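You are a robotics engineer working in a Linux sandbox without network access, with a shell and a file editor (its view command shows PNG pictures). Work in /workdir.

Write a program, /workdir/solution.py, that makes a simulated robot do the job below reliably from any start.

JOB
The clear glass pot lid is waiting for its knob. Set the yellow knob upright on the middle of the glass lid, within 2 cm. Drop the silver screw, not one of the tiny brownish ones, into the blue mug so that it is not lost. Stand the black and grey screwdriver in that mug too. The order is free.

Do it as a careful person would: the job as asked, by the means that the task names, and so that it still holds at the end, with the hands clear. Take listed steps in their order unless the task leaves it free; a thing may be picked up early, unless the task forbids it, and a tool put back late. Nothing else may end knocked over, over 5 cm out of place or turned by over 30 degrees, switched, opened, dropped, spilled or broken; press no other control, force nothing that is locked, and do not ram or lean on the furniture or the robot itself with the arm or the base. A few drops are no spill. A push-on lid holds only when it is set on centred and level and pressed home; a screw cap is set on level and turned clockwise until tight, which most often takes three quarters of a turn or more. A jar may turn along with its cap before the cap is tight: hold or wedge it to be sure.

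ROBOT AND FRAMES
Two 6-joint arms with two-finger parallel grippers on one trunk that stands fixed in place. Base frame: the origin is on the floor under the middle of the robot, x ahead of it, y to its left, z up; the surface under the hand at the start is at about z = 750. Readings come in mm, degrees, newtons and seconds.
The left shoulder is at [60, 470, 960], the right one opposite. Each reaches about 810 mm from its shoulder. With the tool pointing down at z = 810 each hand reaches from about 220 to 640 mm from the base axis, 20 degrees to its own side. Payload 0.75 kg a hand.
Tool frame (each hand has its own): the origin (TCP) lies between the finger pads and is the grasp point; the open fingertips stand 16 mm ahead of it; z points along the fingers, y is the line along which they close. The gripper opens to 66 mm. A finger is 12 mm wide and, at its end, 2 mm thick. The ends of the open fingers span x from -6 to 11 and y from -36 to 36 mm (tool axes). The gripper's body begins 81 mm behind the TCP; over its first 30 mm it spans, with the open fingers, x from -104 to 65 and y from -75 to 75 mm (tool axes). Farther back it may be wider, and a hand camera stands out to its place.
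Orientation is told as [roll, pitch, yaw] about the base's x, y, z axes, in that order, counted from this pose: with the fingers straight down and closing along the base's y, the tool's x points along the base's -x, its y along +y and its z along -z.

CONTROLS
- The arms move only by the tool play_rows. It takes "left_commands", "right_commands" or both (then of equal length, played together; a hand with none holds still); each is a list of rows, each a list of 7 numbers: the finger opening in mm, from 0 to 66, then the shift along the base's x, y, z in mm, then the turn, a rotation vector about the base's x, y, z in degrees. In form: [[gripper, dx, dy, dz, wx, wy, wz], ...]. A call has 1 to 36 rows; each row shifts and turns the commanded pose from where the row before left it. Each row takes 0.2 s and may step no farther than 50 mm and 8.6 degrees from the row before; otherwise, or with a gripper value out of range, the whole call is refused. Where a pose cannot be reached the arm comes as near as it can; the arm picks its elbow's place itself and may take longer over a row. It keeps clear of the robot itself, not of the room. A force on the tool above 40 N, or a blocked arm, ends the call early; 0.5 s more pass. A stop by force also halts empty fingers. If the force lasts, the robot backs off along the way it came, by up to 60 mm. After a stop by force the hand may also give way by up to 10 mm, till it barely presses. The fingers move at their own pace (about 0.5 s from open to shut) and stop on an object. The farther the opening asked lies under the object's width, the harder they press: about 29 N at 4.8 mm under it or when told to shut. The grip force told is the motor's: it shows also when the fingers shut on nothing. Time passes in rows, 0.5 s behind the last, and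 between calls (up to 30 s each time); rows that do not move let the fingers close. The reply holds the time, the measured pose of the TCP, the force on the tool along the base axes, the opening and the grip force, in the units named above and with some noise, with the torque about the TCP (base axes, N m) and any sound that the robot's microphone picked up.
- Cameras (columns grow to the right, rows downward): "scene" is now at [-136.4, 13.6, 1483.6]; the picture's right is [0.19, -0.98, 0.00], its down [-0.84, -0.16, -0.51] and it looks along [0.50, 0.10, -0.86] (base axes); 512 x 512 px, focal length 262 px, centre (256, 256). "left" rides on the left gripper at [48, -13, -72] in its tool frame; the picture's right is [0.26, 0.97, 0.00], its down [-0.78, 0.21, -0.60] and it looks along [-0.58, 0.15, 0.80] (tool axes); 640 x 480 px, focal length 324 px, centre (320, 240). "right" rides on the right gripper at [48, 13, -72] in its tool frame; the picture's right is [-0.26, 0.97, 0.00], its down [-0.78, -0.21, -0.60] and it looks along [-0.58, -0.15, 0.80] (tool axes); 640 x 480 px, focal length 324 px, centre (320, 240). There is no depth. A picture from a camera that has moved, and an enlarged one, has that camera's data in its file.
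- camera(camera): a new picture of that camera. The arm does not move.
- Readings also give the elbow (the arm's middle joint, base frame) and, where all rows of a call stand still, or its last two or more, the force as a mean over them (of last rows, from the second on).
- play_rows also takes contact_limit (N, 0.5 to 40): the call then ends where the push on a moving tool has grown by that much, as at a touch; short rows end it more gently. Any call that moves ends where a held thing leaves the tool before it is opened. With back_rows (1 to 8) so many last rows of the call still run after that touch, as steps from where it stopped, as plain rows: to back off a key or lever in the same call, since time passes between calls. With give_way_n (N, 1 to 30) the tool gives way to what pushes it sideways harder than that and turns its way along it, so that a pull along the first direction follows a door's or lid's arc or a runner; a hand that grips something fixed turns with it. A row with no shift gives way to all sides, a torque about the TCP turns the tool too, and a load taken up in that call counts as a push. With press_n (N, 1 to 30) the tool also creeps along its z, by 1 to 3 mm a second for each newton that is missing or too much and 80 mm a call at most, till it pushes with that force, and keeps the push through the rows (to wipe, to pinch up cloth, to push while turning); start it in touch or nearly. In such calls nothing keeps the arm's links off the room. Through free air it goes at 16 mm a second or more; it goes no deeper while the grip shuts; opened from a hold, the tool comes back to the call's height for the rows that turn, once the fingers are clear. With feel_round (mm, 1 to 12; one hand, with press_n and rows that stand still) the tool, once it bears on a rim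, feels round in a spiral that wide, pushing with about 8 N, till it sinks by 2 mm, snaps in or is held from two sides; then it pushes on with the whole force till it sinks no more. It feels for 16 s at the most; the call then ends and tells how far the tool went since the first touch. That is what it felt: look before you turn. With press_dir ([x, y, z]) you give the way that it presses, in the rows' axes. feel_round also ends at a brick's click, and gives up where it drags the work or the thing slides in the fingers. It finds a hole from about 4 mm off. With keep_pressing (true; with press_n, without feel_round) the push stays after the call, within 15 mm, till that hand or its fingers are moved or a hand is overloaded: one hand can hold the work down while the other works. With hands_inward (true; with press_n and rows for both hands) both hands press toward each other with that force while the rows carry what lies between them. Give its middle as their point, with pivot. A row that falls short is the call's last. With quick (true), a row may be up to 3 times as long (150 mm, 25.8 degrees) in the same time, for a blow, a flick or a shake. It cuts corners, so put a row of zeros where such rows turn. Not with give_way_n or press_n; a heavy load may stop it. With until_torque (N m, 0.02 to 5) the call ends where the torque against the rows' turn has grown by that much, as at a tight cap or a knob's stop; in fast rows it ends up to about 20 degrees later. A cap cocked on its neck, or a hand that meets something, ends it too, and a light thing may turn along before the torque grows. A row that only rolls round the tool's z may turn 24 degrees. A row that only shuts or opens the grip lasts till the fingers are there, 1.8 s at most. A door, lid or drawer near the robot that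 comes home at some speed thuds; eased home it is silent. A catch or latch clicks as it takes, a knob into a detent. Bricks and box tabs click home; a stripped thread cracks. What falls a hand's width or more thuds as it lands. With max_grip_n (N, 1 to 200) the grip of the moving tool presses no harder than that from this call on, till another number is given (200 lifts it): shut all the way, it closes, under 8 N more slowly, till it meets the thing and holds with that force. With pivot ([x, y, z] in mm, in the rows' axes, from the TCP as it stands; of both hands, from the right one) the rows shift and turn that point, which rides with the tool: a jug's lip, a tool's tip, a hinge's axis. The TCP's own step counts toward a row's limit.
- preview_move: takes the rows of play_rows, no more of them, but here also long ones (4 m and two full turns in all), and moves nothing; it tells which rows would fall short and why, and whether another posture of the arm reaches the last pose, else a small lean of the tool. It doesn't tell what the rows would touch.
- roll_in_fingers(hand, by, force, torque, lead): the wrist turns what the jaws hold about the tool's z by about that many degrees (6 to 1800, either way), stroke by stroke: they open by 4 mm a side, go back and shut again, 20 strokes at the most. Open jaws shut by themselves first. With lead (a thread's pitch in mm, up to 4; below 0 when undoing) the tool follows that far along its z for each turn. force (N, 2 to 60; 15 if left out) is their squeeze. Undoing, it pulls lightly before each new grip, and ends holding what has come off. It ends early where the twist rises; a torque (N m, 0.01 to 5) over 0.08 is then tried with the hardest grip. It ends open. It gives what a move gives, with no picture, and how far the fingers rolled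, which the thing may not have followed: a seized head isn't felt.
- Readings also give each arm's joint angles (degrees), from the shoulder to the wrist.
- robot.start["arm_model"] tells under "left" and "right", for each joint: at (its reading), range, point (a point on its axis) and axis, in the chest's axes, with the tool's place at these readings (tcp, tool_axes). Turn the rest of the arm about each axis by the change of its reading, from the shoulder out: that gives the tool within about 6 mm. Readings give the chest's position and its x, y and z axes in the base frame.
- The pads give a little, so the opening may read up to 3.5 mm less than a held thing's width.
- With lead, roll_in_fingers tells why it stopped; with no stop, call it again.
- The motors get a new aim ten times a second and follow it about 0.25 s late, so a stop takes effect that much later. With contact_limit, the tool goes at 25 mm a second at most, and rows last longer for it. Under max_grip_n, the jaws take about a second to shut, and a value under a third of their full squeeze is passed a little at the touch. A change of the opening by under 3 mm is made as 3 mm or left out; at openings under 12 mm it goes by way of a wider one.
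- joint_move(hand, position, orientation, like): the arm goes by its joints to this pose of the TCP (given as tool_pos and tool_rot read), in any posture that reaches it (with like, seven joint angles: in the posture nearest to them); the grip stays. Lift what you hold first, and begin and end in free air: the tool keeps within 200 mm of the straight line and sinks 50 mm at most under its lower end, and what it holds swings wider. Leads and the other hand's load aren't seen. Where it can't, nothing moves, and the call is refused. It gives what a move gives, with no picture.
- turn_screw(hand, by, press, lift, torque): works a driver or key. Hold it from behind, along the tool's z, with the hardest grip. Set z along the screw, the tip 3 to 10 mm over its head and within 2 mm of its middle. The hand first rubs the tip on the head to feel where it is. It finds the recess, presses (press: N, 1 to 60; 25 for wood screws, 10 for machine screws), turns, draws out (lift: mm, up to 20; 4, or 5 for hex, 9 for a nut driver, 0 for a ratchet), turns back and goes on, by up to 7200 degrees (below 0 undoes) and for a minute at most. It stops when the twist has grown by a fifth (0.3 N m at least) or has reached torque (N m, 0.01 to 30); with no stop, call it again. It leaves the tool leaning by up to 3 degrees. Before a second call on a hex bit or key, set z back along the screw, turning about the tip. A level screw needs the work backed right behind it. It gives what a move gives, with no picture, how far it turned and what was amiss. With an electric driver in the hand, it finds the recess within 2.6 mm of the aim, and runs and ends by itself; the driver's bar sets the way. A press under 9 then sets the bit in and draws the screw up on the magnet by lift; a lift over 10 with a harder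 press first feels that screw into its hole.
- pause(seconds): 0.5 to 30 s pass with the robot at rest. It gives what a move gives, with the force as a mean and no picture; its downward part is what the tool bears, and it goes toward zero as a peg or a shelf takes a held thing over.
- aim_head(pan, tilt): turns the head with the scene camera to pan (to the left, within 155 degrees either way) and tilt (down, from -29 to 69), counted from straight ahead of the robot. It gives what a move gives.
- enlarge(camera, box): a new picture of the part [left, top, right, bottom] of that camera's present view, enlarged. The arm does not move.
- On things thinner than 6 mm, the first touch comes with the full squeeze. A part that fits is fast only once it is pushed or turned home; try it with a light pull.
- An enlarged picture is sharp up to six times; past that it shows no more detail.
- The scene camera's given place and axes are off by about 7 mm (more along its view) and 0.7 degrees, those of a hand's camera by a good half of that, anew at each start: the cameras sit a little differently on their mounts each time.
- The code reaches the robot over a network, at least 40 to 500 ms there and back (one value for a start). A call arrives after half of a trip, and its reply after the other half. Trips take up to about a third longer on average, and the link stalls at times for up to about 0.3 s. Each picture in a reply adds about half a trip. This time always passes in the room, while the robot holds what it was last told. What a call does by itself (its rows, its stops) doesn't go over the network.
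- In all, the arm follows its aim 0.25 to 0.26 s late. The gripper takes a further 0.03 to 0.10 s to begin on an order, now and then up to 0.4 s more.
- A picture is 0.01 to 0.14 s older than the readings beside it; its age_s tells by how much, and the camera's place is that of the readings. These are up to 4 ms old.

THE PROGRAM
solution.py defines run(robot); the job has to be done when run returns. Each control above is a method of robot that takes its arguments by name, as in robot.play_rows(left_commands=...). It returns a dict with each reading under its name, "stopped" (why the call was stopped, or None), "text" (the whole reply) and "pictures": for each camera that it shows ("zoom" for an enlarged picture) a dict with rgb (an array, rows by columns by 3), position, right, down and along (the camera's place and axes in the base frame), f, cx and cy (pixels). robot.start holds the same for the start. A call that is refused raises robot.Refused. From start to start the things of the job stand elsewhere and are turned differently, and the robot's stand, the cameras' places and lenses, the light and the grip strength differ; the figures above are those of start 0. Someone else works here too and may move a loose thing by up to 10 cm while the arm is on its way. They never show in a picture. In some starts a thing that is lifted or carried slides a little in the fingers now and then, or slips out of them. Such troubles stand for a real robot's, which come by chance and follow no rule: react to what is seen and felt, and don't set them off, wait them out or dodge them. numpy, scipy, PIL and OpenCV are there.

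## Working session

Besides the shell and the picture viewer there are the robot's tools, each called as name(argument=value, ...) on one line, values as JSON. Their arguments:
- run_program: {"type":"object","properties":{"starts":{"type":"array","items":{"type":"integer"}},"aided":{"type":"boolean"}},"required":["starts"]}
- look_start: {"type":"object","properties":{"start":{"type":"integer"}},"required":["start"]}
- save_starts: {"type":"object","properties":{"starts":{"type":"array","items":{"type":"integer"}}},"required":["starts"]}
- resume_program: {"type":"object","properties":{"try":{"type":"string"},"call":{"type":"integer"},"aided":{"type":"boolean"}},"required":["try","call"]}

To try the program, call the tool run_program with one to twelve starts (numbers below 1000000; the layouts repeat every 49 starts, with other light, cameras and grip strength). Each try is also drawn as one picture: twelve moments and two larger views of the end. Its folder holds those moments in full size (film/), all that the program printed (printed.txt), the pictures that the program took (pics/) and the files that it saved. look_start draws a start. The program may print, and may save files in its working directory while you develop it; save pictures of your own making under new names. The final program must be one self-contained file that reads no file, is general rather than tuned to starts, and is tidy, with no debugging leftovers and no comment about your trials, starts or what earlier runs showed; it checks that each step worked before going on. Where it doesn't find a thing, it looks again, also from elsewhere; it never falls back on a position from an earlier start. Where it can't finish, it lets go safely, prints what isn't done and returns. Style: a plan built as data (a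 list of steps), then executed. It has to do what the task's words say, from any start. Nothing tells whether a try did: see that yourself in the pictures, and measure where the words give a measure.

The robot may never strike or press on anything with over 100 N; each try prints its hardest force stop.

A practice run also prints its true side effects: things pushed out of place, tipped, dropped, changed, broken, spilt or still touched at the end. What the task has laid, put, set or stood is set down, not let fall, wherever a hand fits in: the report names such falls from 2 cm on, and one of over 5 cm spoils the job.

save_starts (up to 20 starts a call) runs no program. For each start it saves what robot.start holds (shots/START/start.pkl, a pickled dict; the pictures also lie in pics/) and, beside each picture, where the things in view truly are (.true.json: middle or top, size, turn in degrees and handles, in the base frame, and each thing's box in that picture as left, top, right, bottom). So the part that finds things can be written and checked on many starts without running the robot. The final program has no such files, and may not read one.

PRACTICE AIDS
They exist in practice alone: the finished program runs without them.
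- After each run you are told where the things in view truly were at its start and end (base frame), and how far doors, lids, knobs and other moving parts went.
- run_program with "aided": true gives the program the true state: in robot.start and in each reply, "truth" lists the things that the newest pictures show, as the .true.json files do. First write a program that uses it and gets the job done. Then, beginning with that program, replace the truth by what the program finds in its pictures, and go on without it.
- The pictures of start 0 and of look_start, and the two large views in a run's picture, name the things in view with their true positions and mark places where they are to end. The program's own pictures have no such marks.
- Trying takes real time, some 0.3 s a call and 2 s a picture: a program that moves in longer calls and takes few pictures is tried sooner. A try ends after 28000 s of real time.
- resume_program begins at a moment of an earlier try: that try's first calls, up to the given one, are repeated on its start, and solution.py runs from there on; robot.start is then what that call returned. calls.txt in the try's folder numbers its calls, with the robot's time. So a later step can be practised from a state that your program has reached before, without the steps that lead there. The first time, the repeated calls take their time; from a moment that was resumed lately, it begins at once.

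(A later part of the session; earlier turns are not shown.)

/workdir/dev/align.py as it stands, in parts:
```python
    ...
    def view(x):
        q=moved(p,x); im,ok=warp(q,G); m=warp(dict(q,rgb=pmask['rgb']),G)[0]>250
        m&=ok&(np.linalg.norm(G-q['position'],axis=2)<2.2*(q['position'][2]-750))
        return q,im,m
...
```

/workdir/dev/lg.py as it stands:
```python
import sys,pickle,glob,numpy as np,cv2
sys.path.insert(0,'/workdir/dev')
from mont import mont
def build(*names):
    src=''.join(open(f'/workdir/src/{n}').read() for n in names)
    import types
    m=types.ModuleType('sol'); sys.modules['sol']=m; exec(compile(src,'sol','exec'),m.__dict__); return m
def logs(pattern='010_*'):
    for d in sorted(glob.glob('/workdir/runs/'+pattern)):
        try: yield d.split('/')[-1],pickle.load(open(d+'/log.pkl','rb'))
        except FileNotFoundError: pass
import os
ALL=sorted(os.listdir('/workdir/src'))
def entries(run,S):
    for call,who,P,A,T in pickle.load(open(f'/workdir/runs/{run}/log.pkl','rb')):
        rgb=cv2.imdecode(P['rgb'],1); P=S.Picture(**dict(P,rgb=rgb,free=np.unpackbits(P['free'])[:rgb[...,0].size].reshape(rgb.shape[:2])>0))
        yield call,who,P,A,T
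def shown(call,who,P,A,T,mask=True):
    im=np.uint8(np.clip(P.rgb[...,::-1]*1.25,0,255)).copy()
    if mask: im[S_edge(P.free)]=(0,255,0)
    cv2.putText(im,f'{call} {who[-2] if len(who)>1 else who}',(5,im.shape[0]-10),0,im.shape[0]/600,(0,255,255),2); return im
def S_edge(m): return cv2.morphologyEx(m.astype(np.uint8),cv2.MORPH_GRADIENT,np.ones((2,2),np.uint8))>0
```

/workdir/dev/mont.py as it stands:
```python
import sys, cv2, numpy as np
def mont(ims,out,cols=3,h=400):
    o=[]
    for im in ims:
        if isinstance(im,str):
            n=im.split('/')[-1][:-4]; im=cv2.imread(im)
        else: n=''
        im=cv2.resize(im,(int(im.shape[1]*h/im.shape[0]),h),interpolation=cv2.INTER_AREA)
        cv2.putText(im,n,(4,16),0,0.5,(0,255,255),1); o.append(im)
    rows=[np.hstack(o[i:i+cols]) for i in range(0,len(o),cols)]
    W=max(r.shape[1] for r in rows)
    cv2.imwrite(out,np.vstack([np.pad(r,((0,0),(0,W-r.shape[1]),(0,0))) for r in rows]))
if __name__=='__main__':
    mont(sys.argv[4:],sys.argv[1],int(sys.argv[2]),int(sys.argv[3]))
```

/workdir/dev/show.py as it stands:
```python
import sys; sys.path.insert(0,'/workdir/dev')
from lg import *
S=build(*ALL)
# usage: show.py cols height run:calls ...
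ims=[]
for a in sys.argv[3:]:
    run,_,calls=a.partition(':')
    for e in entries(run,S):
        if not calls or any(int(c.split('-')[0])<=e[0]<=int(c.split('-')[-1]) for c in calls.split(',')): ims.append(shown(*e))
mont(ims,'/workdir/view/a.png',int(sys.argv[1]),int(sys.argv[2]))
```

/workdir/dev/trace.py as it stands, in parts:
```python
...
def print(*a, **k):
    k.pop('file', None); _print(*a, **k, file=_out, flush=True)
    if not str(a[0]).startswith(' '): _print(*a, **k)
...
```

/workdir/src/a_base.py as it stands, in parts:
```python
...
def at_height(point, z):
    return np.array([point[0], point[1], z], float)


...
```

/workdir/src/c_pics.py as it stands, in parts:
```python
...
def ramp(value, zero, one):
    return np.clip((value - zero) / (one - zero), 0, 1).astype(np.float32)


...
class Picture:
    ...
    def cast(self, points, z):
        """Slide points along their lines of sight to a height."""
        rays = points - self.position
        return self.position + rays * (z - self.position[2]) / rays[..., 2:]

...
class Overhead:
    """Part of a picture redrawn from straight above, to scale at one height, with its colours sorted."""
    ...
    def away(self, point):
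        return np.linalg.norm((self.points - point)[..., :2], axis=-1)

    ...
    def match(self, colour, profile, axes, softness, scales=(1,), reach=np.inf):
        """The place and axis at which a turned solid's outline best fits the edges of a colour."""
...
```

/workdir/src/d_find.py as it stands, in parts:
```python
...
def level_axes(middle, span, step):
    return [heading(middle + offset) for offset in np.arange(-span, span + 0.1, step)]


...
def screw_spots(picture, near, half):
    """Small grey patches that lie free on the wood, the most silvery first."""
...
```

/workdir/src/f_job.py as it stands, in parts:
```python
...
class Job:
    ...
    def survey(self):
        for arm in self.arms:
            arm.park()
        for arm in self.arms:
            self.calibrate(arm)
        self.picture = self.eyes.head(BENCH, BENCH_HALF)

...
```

View /workdir/view/a.png

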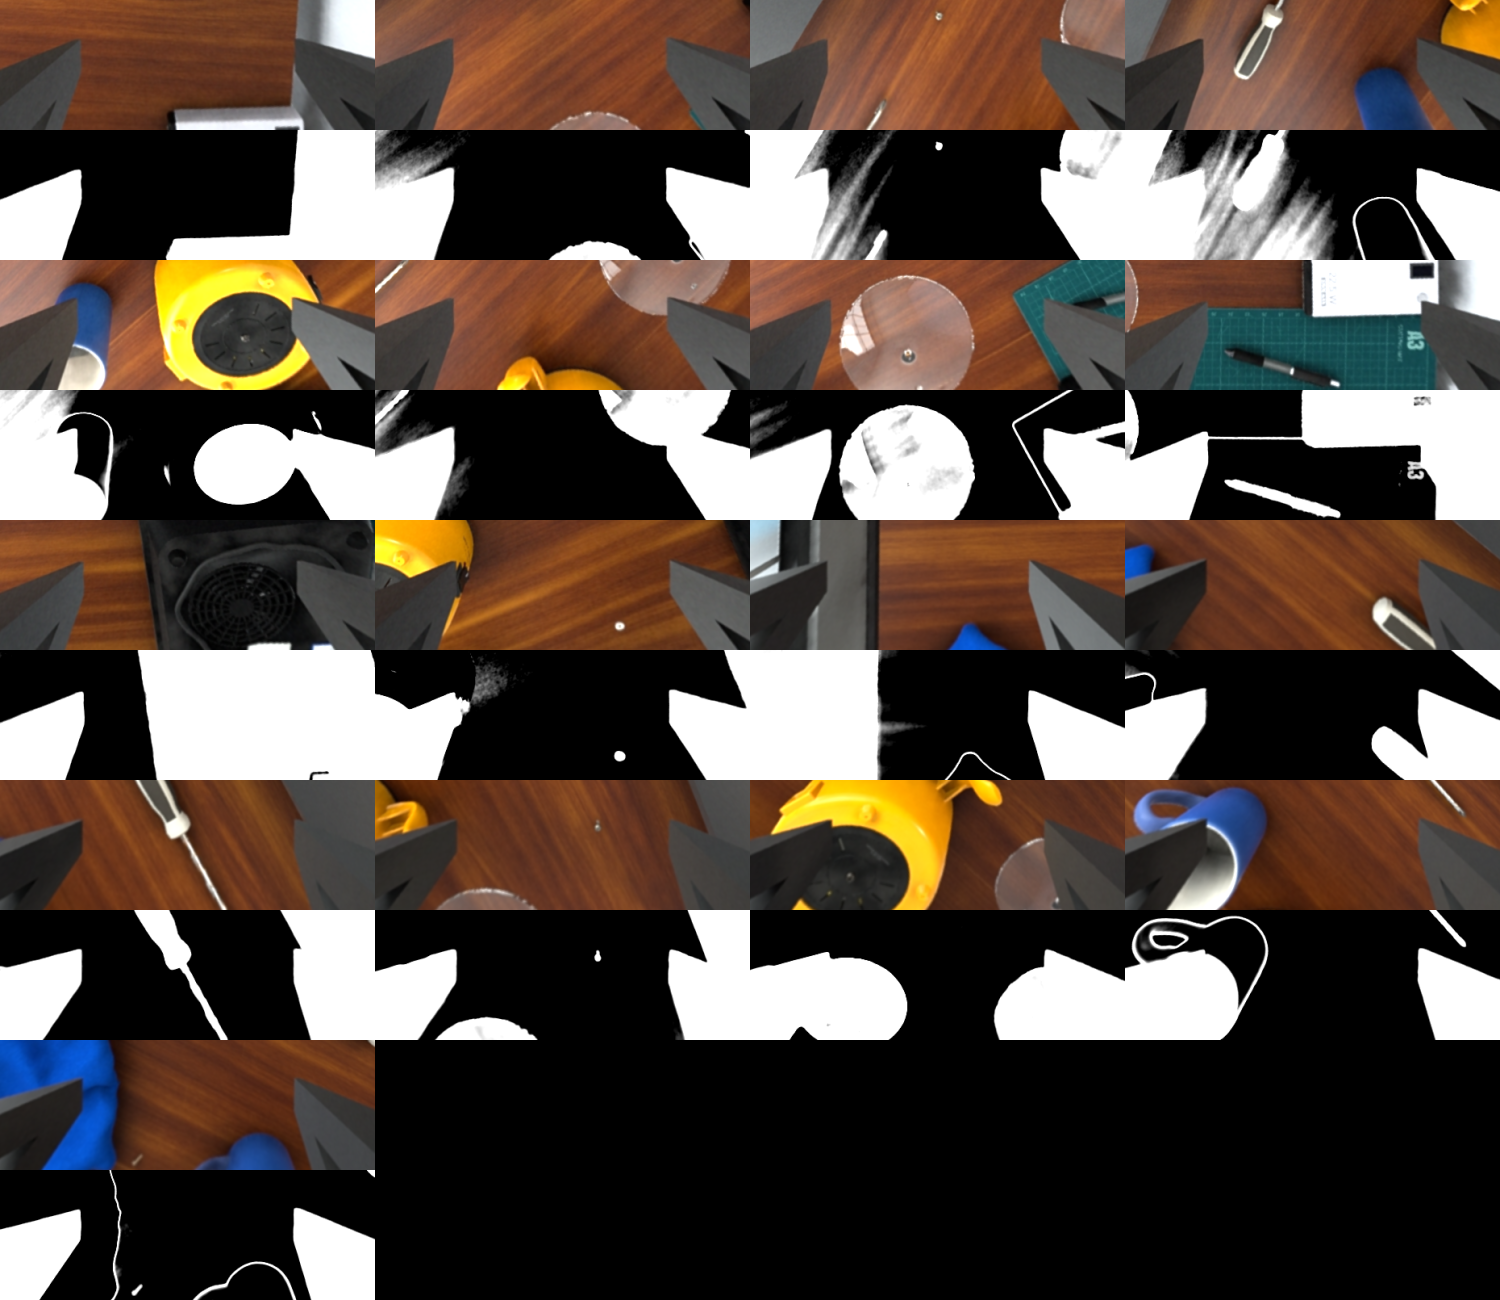

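```bash
cd /workdir && cat > /tmp/t.py <<'E'
import sys; sys.path.insert(0,'/workdir/dev')
from lg import *
from dataclasses import replace
from scipy import ndimage
S=build(*ALL)
np.set_printoptions(precision=1,suppress=True,linewidth=220)
def corners(view,grey,opening=66):
    labels, _ = ndimage.label(ndimage.binary_opening(grey > 0.5, iterations=2))
    out = []
    for side in (1, -1):
        root = labels.flat[np.argmin(view.away([-6, side * (opening / 2 + 12), 0]))]
        finger = view.points[labels == root] * [1, side, 1]
        front = finger[np.argmax(finger[:, 0] - 0.3 * finger[:, 1]), 0]
        out.append([front, side * finger[finger[:, 0] > front - 5, 1].min()])
    return np.ravel(out)
for run in ['017_start%d'%i for i in (28,13,14,17,20,6)]:
  g={};o={}
  for call,who,P,A,T in entries(run,S):
    if A and call<60 and 'calibrate' in who:
        n,pos,rot,w=A
        local=replace(P,position=(P.position-pos)@rot,axes=P.axes@rot,free=np.ones(P.rgb.shape[:2],bool))
        if n not in g: o[n]=local.position
        local.position=o[n]
        v=S.Overhead(local,[0,0,16],[20,58],0.25)
        g.setdefault(n,[]).append(v.grey+v.blue*0)
  for n in g:
    print(run,n,*[corners(v,np.min(g[n][:k],0)) for k in range(2,min(len(g[n]),6)+1)])
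E
python3 /tmp/t.py;  grep -n -A14 -B12 "held thing left" runs/017_start20/trace.txt | head -50 | cut -c1-150; echo == 6; sed -n '/find_screw /,$p' runs/017_start6/trace.txt | grep -v choose | cut -c1-130 | head -70
```

```text
017_start28 left [  8.2  33.2   7.8 -33. ] [  8.2  33.2   7.8 -33. ] [  8.   33.2   7.8 -33. ] [  7.5  33.2   7.8 -33.2] [  7.5  33.2   7.8 -33.2]
017_start28 right [  7.5  28.2   7.8 -34.5] [  7.5  28.2   7.5 -34.5] [  7.5  28.2   7.5 -34.5] [  7.5  28.5   6.8 -34.5] [  7.5  28.5   6.8 -34.5]
017_start13 left [  8.2  32.8   8.2 -31.5] [  8.   33.    8.2 -31.5] [  8.   33.2   8.2 -31.8] [  8.   33.2   8.  -31.8] [  8.   33.2   8.  -31.8]
017_start13 right [  9.   28.5   8.2 -41.2] [  9.   28.5   8.2 -41.2] [  9.   28.5   8.2 -41.5] [  9.   28.5   8.2 -41.5] [  9.   28.5   8.2 -41.5]
017_start14 left [  8.2  36.    8.8 -31. ] [  8.2  36.    8.8 -31. ] [  8.2  36.    8.8 -31. ] [  7.8  36.2   8.8 -31. ] [  7.8  36.2   8.8 -31. ]
017_start14 right [  8.   33.8   8.  -34.5] [  8.   33.8   8.  -34.8] [  8.   33.8   7.8 -35.5] [  8.   33.8   7.8 -35.5] [  8.   34.    7.8 -35.5]
017_start17 left [ 11.5  29.5  12.2 -30.8] [ 11.5  29.8  12.2 -30.8] [ 11.5  29.8  12.2 -30.8] [ 11.2  30.   12.2 -30.8] [ 11.2  30.   12.2 -30.8]
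017_start17 right [  9.8  28.2  10.2 -35.5] [  9.8  28.2  10.2 -35.5] [  9.8  28.2  10.  -35.8] [  9.8  28.5  10.  -36. ] [  9.8  28.5  10.  -36. ]
017_start20 left [  2.8  29.5   2.5 -36. ] [  2.8  29.5   2.5 -36. ] [  2.8  30.    2.5 -36. ] [  2.2  30.    2.5 -36. ] [  2.2  30.    2.5 -36.2]
017_start20 right [  8.   35.8   8.5 -35.2] [  8.   35.8   8.2 -35.2] [  8.   35.8   8.2 -35.2] [  8.   35.8   7.  -36. ] [  8.   35.8   7.  -36. ]
017_start6 left [  6.2  35.5   6.5 -32.2] [  6.2  35.5   6.5 -32.2] [  6.2  35.5   6.5 -32.2] [  6.   35.8   6.5 -32.2] [  6.   35.8   6.5 -32.2]
017_start6 right [  6.2  34.8   6.5 -33.5] [  6.2  34.8   6.5 -33.8] [  6.2  34.8   6.5 -33.8] [  6.2  34.8   5.8 -34. ] [  6.2  34.8   5.8 -34. ]
59-   [132] speck 0.209
60-   [140] find_mug [ 449. -129.  845.] ax [0. 0. 1.] s0.90 v1.00
61-   [140] find_driver [ 341. -112.  762.] ax [-0.  1.  0.] s0.79 v1.00
62-   choose right 2.2 [ 92. -20. -10.]
63-   [142] find_driver [ 352. -113.  762.] ax [0. 1. 0.] s0.66 v0.70
64-   [144] find_driver [ 351. -113.  762.] ax [0. 1. 0.] s0.64 v0.67
65-   [146] find_driver [ 349. -114.  762.] ax [0. 1. 0.] s0.60 v0.63
66-   [155] touch True [ 349.2 -107.4  768.1] F[-3.6 -5.6  0.2]
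67-      [156] true cross-head screwdriver [353.0, -152.0, 762.0] yaw 0.0 tilt 88
68-   [156] grip right 0 -> 4.8 at [ 349.2 -107.3  768.2]
69-      [157] true cross-head screwdriver [353.0, -152.0, 783.0] yaw 0.0 tilt 88
70-      [158] true cross-head screwdriver [349.0, -113.0, 762.0] yaw 1.0 tilt 88
71:      [158] stopped stopped in row 7 (right hand): the held thing left the tool; the commanded pose is now the measured one
72-      [158] MISS right [-0.5  0.1  7.9] at [ 349.  -107.7  922.1] lead [ 0.3  0.9  0.5 -0.1  0.5  0.4] [ 0.  -1.2 -0.4 -0.3 -0.1  0.1]
73:Setback: the right arm was stopped: stopped in row 7 (right hand): the held thing left the tool; the commanded pose is now the measured one.
74-   [160] grip right 0 -> 0.0 at [ 348.9 -107.8  922.3]
75-Setback: the load slipped out of the fingers.
76-   [161] grip right 14 -> 14.0 at [ 348.9 -107.3  922.2]
77-   [169] find_mug [ 449. -129.  845.] ax [0. 0. 1.] s0.90 v1.00
78-   [169] detail 0.035
79-   [169] find_mug [ 449. -129.  845.] ax [0. 0. 1.] s0.90 v1.00
80-   [169] find_driver [337. -74. 762.] ax [-0.1  1.   0. ] s0.87 v1.00
81-   choose right 0.2 [ 97. -20.   0.]
82-   [171] find_driver [348. -76. 762.] ax [-0.1  1.   0. ] s0.64 v0.70
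83-   [173] find_driver [347. -76. 762.] ax [-0.1  1.   0. ] s0.65 v0.68
84-   [175] find_driver [345. -76. 762.] ax [-0.1  1.   0. ] s0.59 v0.63
85-   [183] touch True [346.1 -70.1 765.9] F[ 6.3 10.9  2.2]
86-      [184] true cross-head screwdriver [352.0, -113.0, 762.0] yaw 0.0 tilt 88
87-   [184] grip right 0 -> 4.8 at [346.4 -69.7 765.7]
== 6
   [119] find_screw [539.6  50.3 757. ] ax [0. 0. 1.] s54.93 v1.00
   [121] find_screw_closely [528.2  82.5 763.3] ax [-0. -0. -1.] s0.68 v1.00
   [123] find_screw_closely [528.7  82.7 763.3] ax [-0. -0. -1.] s0.60 v1.00
   [125] find_screw_closely [531.7  84.5 763.3] ax [-0. -0. -1.] s0.53 v1.00
   [127] screw_at [532.4  84.2 763.3] ax [-0. -0. -1.] s0.61 v1.00
   [129] screw_at [538.1  74.2 753.8] ax [-0.5  0.9 -0.2] s0.48 v1.00
   [132] screw_at [532.2  84.5 763.3] ax [-0. -0. -1.] s0.39 v1.00
Setback: the screw is not between the fingers.
   [140] find_screw [539.4  50.2 757. ] ax [0. 0. 1.] s59.76 v1.00
   [140] find_mug [ 519. -172.  845.] ax [0. 0. 1.] s0.89 v1.00
   [140] find_screw [539.4  50.2 757. ] ax [0. 0. 1.] s59.76 v1.00
   [142] find_screw_closely [527.3  82.4 763.3] ax [-0. -0. -1.] s0.69 v1.00
   [144] find_screw_closely [528.2  82.7 763.3] ax [-0. -0. -1.] s0.67 v1.00
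   [146] find_screw_closely [531.4  84.5 763.3] ax [-0. -0. -1.] s0.53 v1.00
   [148] screw_at [531.2  85.  763.3] ax [-0. -0. -1.] s0.58 v1.00
   [150] screw_at [537.1  74.8 753.8] ax [-0.5  0.9 -0.2] s0.44 v1.00
   [156] screw_at [536.3  75.3 753.8] ax [-0.5  0.9 -0.2] s0.43 v1.00
   [159] touch True [533.2  77.2 776.6] F[ 1.2 -1.1 -1.8]
      [160] true silver screw [508.0, 115.0, 753.0] yaw -126.0 tilt 79
   [160] grip left 0 -> 0.0 at [533.4  77.2 776.9]
Setback: the fingers missed the screw.
   [161] grip left 14 -> 14.0 at [533.3  77.3 776.9]
   [169] find_screw [509.3  85.8 757. ] ax [0. 0. 1.] s56.84 v1.00
   [169] find_mug [ 519. -172.  845.] ax [0. 0. 1.] s0.89 v1.00
   [169] find_screw [509.3  85.8 757. ] ax [0. 0. 1.] s56.84 v1.00
   [171] find_screw_closely [499.3 124.2 753.8] ax [ 0.3 -0.9 -0.2] s0.81 v1.00
   [173] find_screw_closely [501.  123.1 753.8] ax [ 0.3 -0.9 -0.2] s0.68 v1.00
   [175] find_screw_closely [504.8 124.7 753.8] ax [ 0.3 -0.9 -0.2] s0.62 v1.00
   [177] screw_at [505.3 124.2 753.8] ax [ 0.3 -0.9 -0.2] s0.65 v1.00
   [181] screw_at [504.8 124.4 753.8] ax [ 0.5 -0.9 -0.2] s0.62 v1.00
   [187] touch True [505.7 118.5 770.6] F[-9.3  8.5  0.9]
   [188] grip left 0 -> 0.0 at [507.4 117.8 773.9]
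Setback: the fingers missed the screw.
   [189] grip left 14 -> 14.0 at [507.4 118.  773.9]
   [197] find_screw [512.   86.5 757. ] ax [0. 0. 1.] s57.40 v1.00
   [197] find_mug [ 519. -172.  845.] ax [0. 0. 1.] s0.89 v1.00
   [197] find_screw [512.   86.5 757. ] ax [0. 0. 1.] s57.40 v1.00
   [199] find_screw_closely [501.5 124.6 753.8] ax [ 0.3 -0.9 -0.2] s0.79 v1.00
   [201] find_screw_closely [503.7 123.6 753.8] ax [ 0.3 -0.9 -0.2] s0.70 v1.00
   [203] find_screw_closely [507.3 125.2 753.8] ax [ 0.3 -0.9 -0.2] s0.66 v1.00
   [205] screw_at [507.8 124.7 753.8] ax [ 0.3 -0.9 -0.2] s0.62 v1.00
   [207] screw_at [508.3 125.  753.8] ax [ 0.3 -0.9 -0.2] s0.65 v1.00
   [214] touch True [508.8 118.4 768.4] F[ 16.3 -14.1  -0.8]
   [215] grip left 0 -> 6.9 at [508.1 118.  767.9]
      [216] true silver screw [508.0, 117.0, 771.0] yaw -125.0 tilt 78
      [216] MISS left [ 1.9 -2.3  6.8] at [506.2 120.3 786.1] lead [0.2 0.7 0.4 0.  0.4 0. ] [ 0.  -1.3 -0.2 -0.1 -0.  -0.1]
      [217] true silver screw [507.0, 119.0, 804.0] yaw -125.0 tilt 78
      [218] true silver screw [340.0, -24.0, 808.0] yaw -104.0 tilt 79
      [219] true silver screw [338.0, -25.0, 780.0] yaw -104.0 tilt 80
      [220] true silver screw [339.0, -24.0, 762.0] yaw -104.0 tilt 79
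      [222] true silver screw [339.0, -24.0, 757.0] yaw -104.0 tilt 79
      [224] true silver screw [338.0, -24.0, 753.0] yaw -104.0 tilt 79
   [228] touch True [340.9 -21.9 770.4] F[-2.8  5.1  0.3]
   [229] grip left 27 -> 26.9 at [340.8 -22.8 770.5]
   [238] find_mug [ 519. -172.  845.] ax [0. 0. 1.] s0.89 v1.00
   [238] find_screw [339.3 -54.5 757. ] ax [0. 0. 1.] s48.84 v1.00
   [240] find_screw_closely [332.4 -19.8 753.8] ax [ 0.5 -0.9 -0.2] s0.81 v1.00
   [242] find_screw_closely [331.8 -20.2 753.8] ax [ 0.5 -0.9 -0.2] s0.83 v1.00
   [244] find_screw_closely [334.6 -20.2 753.8] ax [ 0.5 -0.9 -0.2] s0.89 v1.00
   [246] screw_at [335.1 -20.7 753.8] ax [ 0.5 -0.9 -0.2] s0.86 v1.00
   [248] screw_at [335.1 -20.4 753.8] ax [ 0.5 -0.9 -0.2] s0.84 v1.00
   [253] touch True [336.9 -18.9 769. ] F[0.7 0.6 2.5]
      [254] true silver screw [341.0, -25.0, 754.0] yaw -112.0 tilt 77
   [254] grip right 0 -> 6.9 at [336.3 -18.2 768.8]
      [255] true silver screw [341.0, -28.0, 770.0] yaw -111.0 tilt 77
      [255] MISS right [0.7 2.6 8.5] at [335.6 -20.8 785.3] lead [-0.   0.9  0.6  0.1  0.1 -0.1] [-0.4 -1.1 -0.1  0.  -0.3 -0.5]
      [256] true silver screw [341.0, -29.0, 888.0] yaw -112.0 tilt 78
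      [256] MISS right [0.3 1.2 7. ] at [335.3 -22.  903. ] lead [-0.   0.8  0.4  0.1  0.3 -0.1] [-0.4 -1.2 -0.3  0.  -0.1 -0.5]
      [257] true silver screw [483.0, -192.0, 920.0] yaw 176.0 tilt 62
   [258] find_mug [ 510. -138.  845.] ax [0. 0. 1.] s0.53 v0.62
```

```bash
cd /workdir && python3 dev/show.py 4 300 017_start6:119-132,150-156,177-181,205-207; sed -n '/find_screw /,$p' runs/017_start6/trace.txt | grep  choose | head -22 | tr '\n' ';'
```

```text
   choose left 8.0 [-90  16  14];   choose right None;   choose left None;   choose right 2.0 [30 14  0];   choose left 8.0 [-90  16  14];   choose left 8.0 [-90  16  14];   choose right None;   choose left None;   choose right 2.0 [30 14  0];   choose left 8.0 [-90  16  14];   choose left 2.9 [-120  -10    7];   choose right None;   choose left None;   choose right 2.0 [30 14  0];   choose left 2.9 [-120  -10    7];   choose left 91.4 [-70.   0.   7.];   choose left 5.2 [45 16 -7];   choose right None;   choose left None;   choose right 2.0 [30 14  0];   choose left 5.2 [45 16 -7];   choose left 91.4 [-70.   0.   7.];
```

View /workdir/view/a.png

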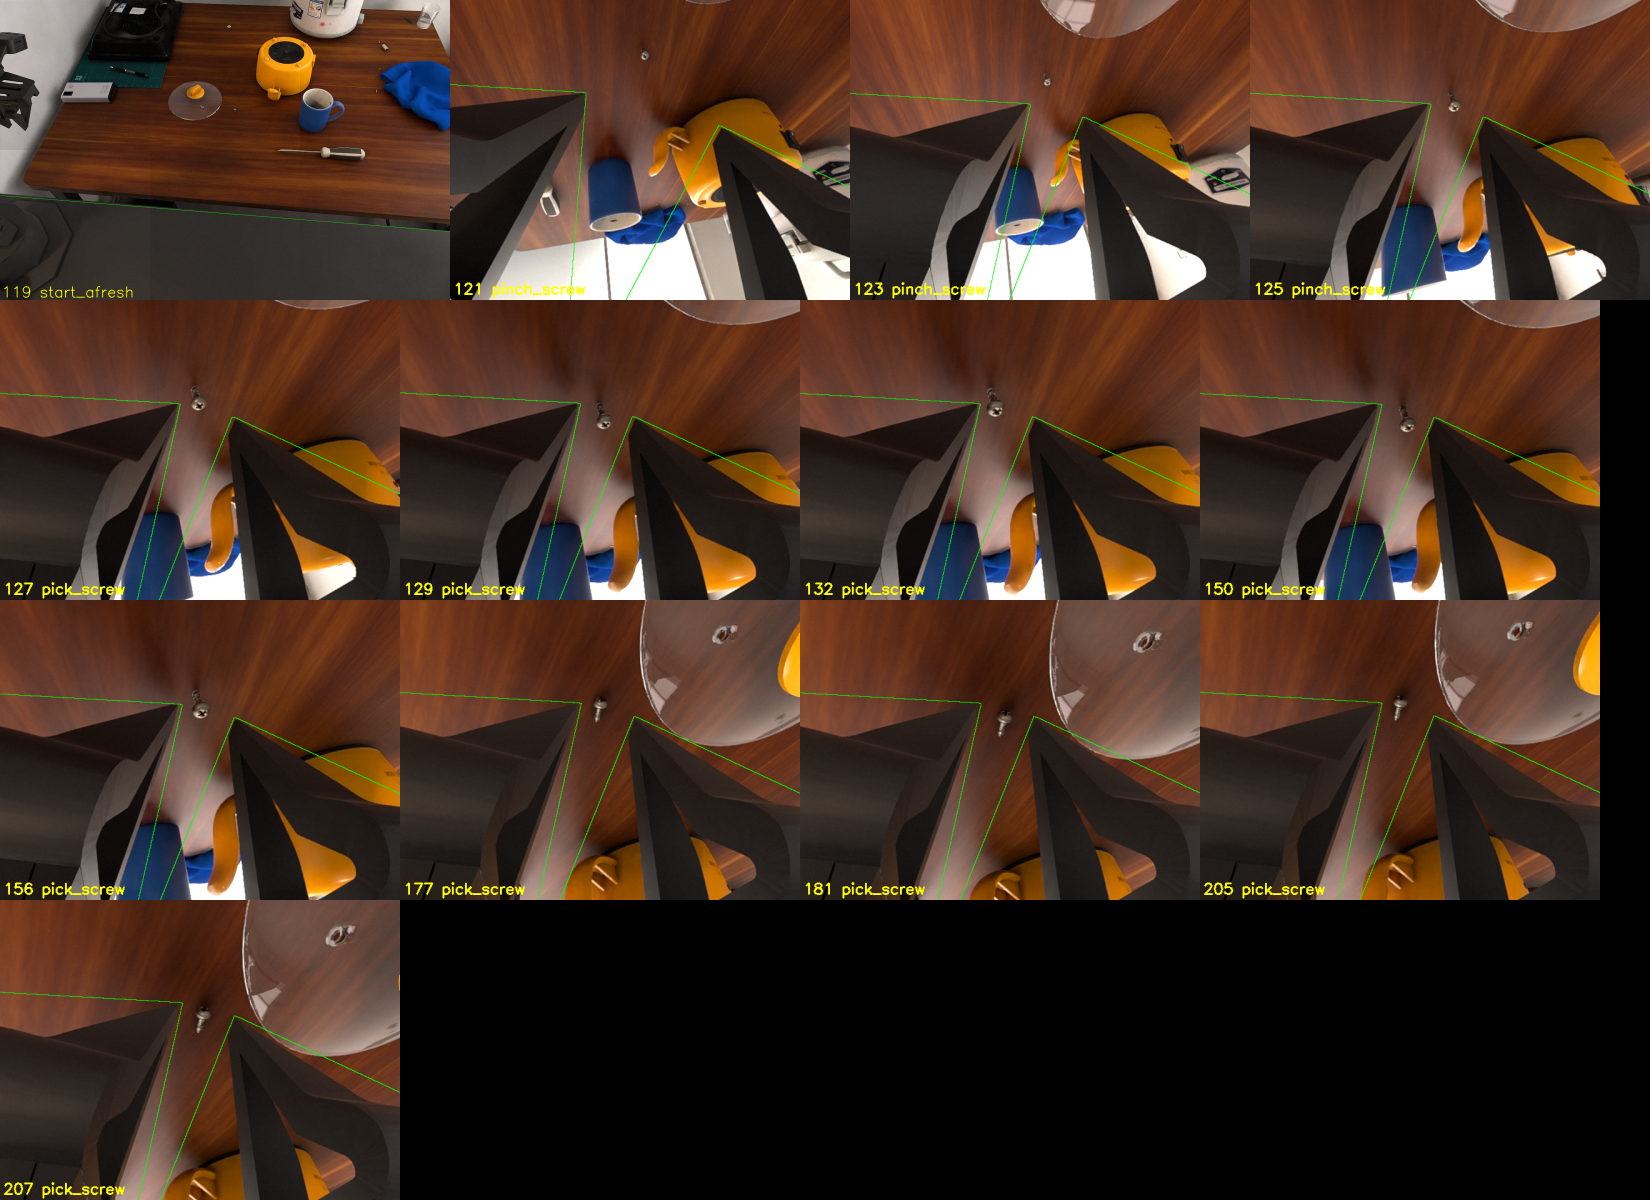

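```bash
cd /workdir && cat > dev/ev3.py <<'E'
import sys,glob; sys.path.insert(0,'/workdir/dev')
from lg import *
S=build(*ALL)
np.set_printoptions(precision=2,suppress=True,linewidth=220)
def local(view,img):
    k=img[::4,::4]; return cv2.resize(cv2.medianBlur(np.uint8(np.clip(k,0,255)),21),img.shape[::-1]).astype(np.float32)
def c0(v): return v.grey
def c1(v):
    a=local(v,200*v.warmth)/200; return S.ramp(1-v.warmth/np.maximum(a,0.15),0.2,0.5)
def c2(v):
    b=v.rgb.mean(-1); a=local(v,b); return np.maximum(c1(v),S.ramp(np.abs(np.log((b+8)/(a+8))),0.2,0.5))
def c3(v):
    b=v.rgb[...,2]; a=local(v,b); return np.maximum(c1(v),S.ramp(np.log((b+8)/(a+8)),0.15,0.5))
ST=[(13.3, [-S.UP]), (1.8, [S.UP]), (3.8, [axis - 0.17 * S.UP for axis in S.level_axes(0, 180, 10)])]
res=[]
for run in sorted(glob.glob('/workdir/runs/01[5-9]_*')):
  run=run.split('/')[-1]
  for call,who,P,A,T in entries(run,S):
    if not A or not any('screw' in w for w in who) or 'drop_screw' in who or 'screw_is' in ' '.join(who) or 'silver screw' not in T: continue
    t=T['silver screw']
    if t['centre'][2]>759 or A[1][2]>900: continue
    sp=[s for s in S.screw_spots(P,np.array(t['centre'],float),45) if s.score>20]
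    p=sp[0].point if sp else S.at_height(A[1]+A[2]@S.PINCH,757)
    if not sp and A[1][2]>795: continue
    true=0 if t['tilt']<30 else 2
    row=[]
    for c in (c0,c1,c2,c3):
        sc=[]
        for h,axes in ST:
            v=S.Overhead(P,P.cast(p,750+h),22,0.25); sc.append(v.match(c(v),S.SCREW,[a/np.linalg.norm(a) for a in axes],1.5,reach=12).score)
        row+= [sc[true],sc[true]-max(s for i,s in enumerate(sc) if i!=true)]
    res.append([true,A[1][2]]+row)
    if row[1]<0.04 or row[0]<0.56: print(run,call,true,int(A[1][2]),np.array(row))
res=np.array(res)
for st in (0,2):
  for lo,hi in ((850,999),(0,850)):
    r=res[(res[:,0]==st)&(res[:,1]>lo)&(res[:,1]<hi)][:,2:]; print(st,lo,len(r),'min',r.min(0),'mean',r.mean(0))
E
time python3 dev/ev3.py
```

```text
016_start8 65 0 893 [0.7  0.02 0.73 0.06 0.77 0.12 0.77 0.12]
017_start6 125 0 807 [ 0.53  0.03  0.44 -0.    0.59  0.04  0.5  -0.01]
017_start6 129 0 778 [ 0.35 -0.08  0.36 -0.04  0.58  0.1   0.42 -0.02]
017_start6 132 0 777 [0.38 0.01 0.45 0.03 0.57 0.08 0.48 0.03]
017_start6 146 0 805 [ 0.53  0.01  0.46 -0.02  0.61  0.    0.48 -0.03]
017_start6 150 0 777 [ 0.33 -0.09  0.34 -0.07  0.55  0.05  0.37 -0.05]
017_start6 156 0 777 [ 0.36 -0.08  0.43 -0.01  0.55  0.09  0.46 -0.02]
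0 850 39 min [0.6  0.02 0.6  0.06 0.62 0.06 0.53 0.03] mean [0.8  0.23 0.81 0.24 0.81 0.25 0.77 0.23]
0 0 41 min [ 0.33 -0.09  0.34 -0.07  0.55  0.    0.37 -0.05] mean [0.78 0.31 0.79 0.32 0.82 0.33 0.8  0.34]
2 850 18 min [0.68 0.05 0.69 0.01 0.62 0.02 0.71 0.01] mean [0.78 0.32 0.78 0.3  0.72 0.24 0.79 0.29]
2 0 15 min [0.6  0.26 0.6  0.28 0.51 0.11 0.63 0.29] mean [0.75 0.37 0.77 0.38 0.62 0.23 0.78 0.39]
real	1m16.382s
user	1m11.737s
sys	0m3.349s
```

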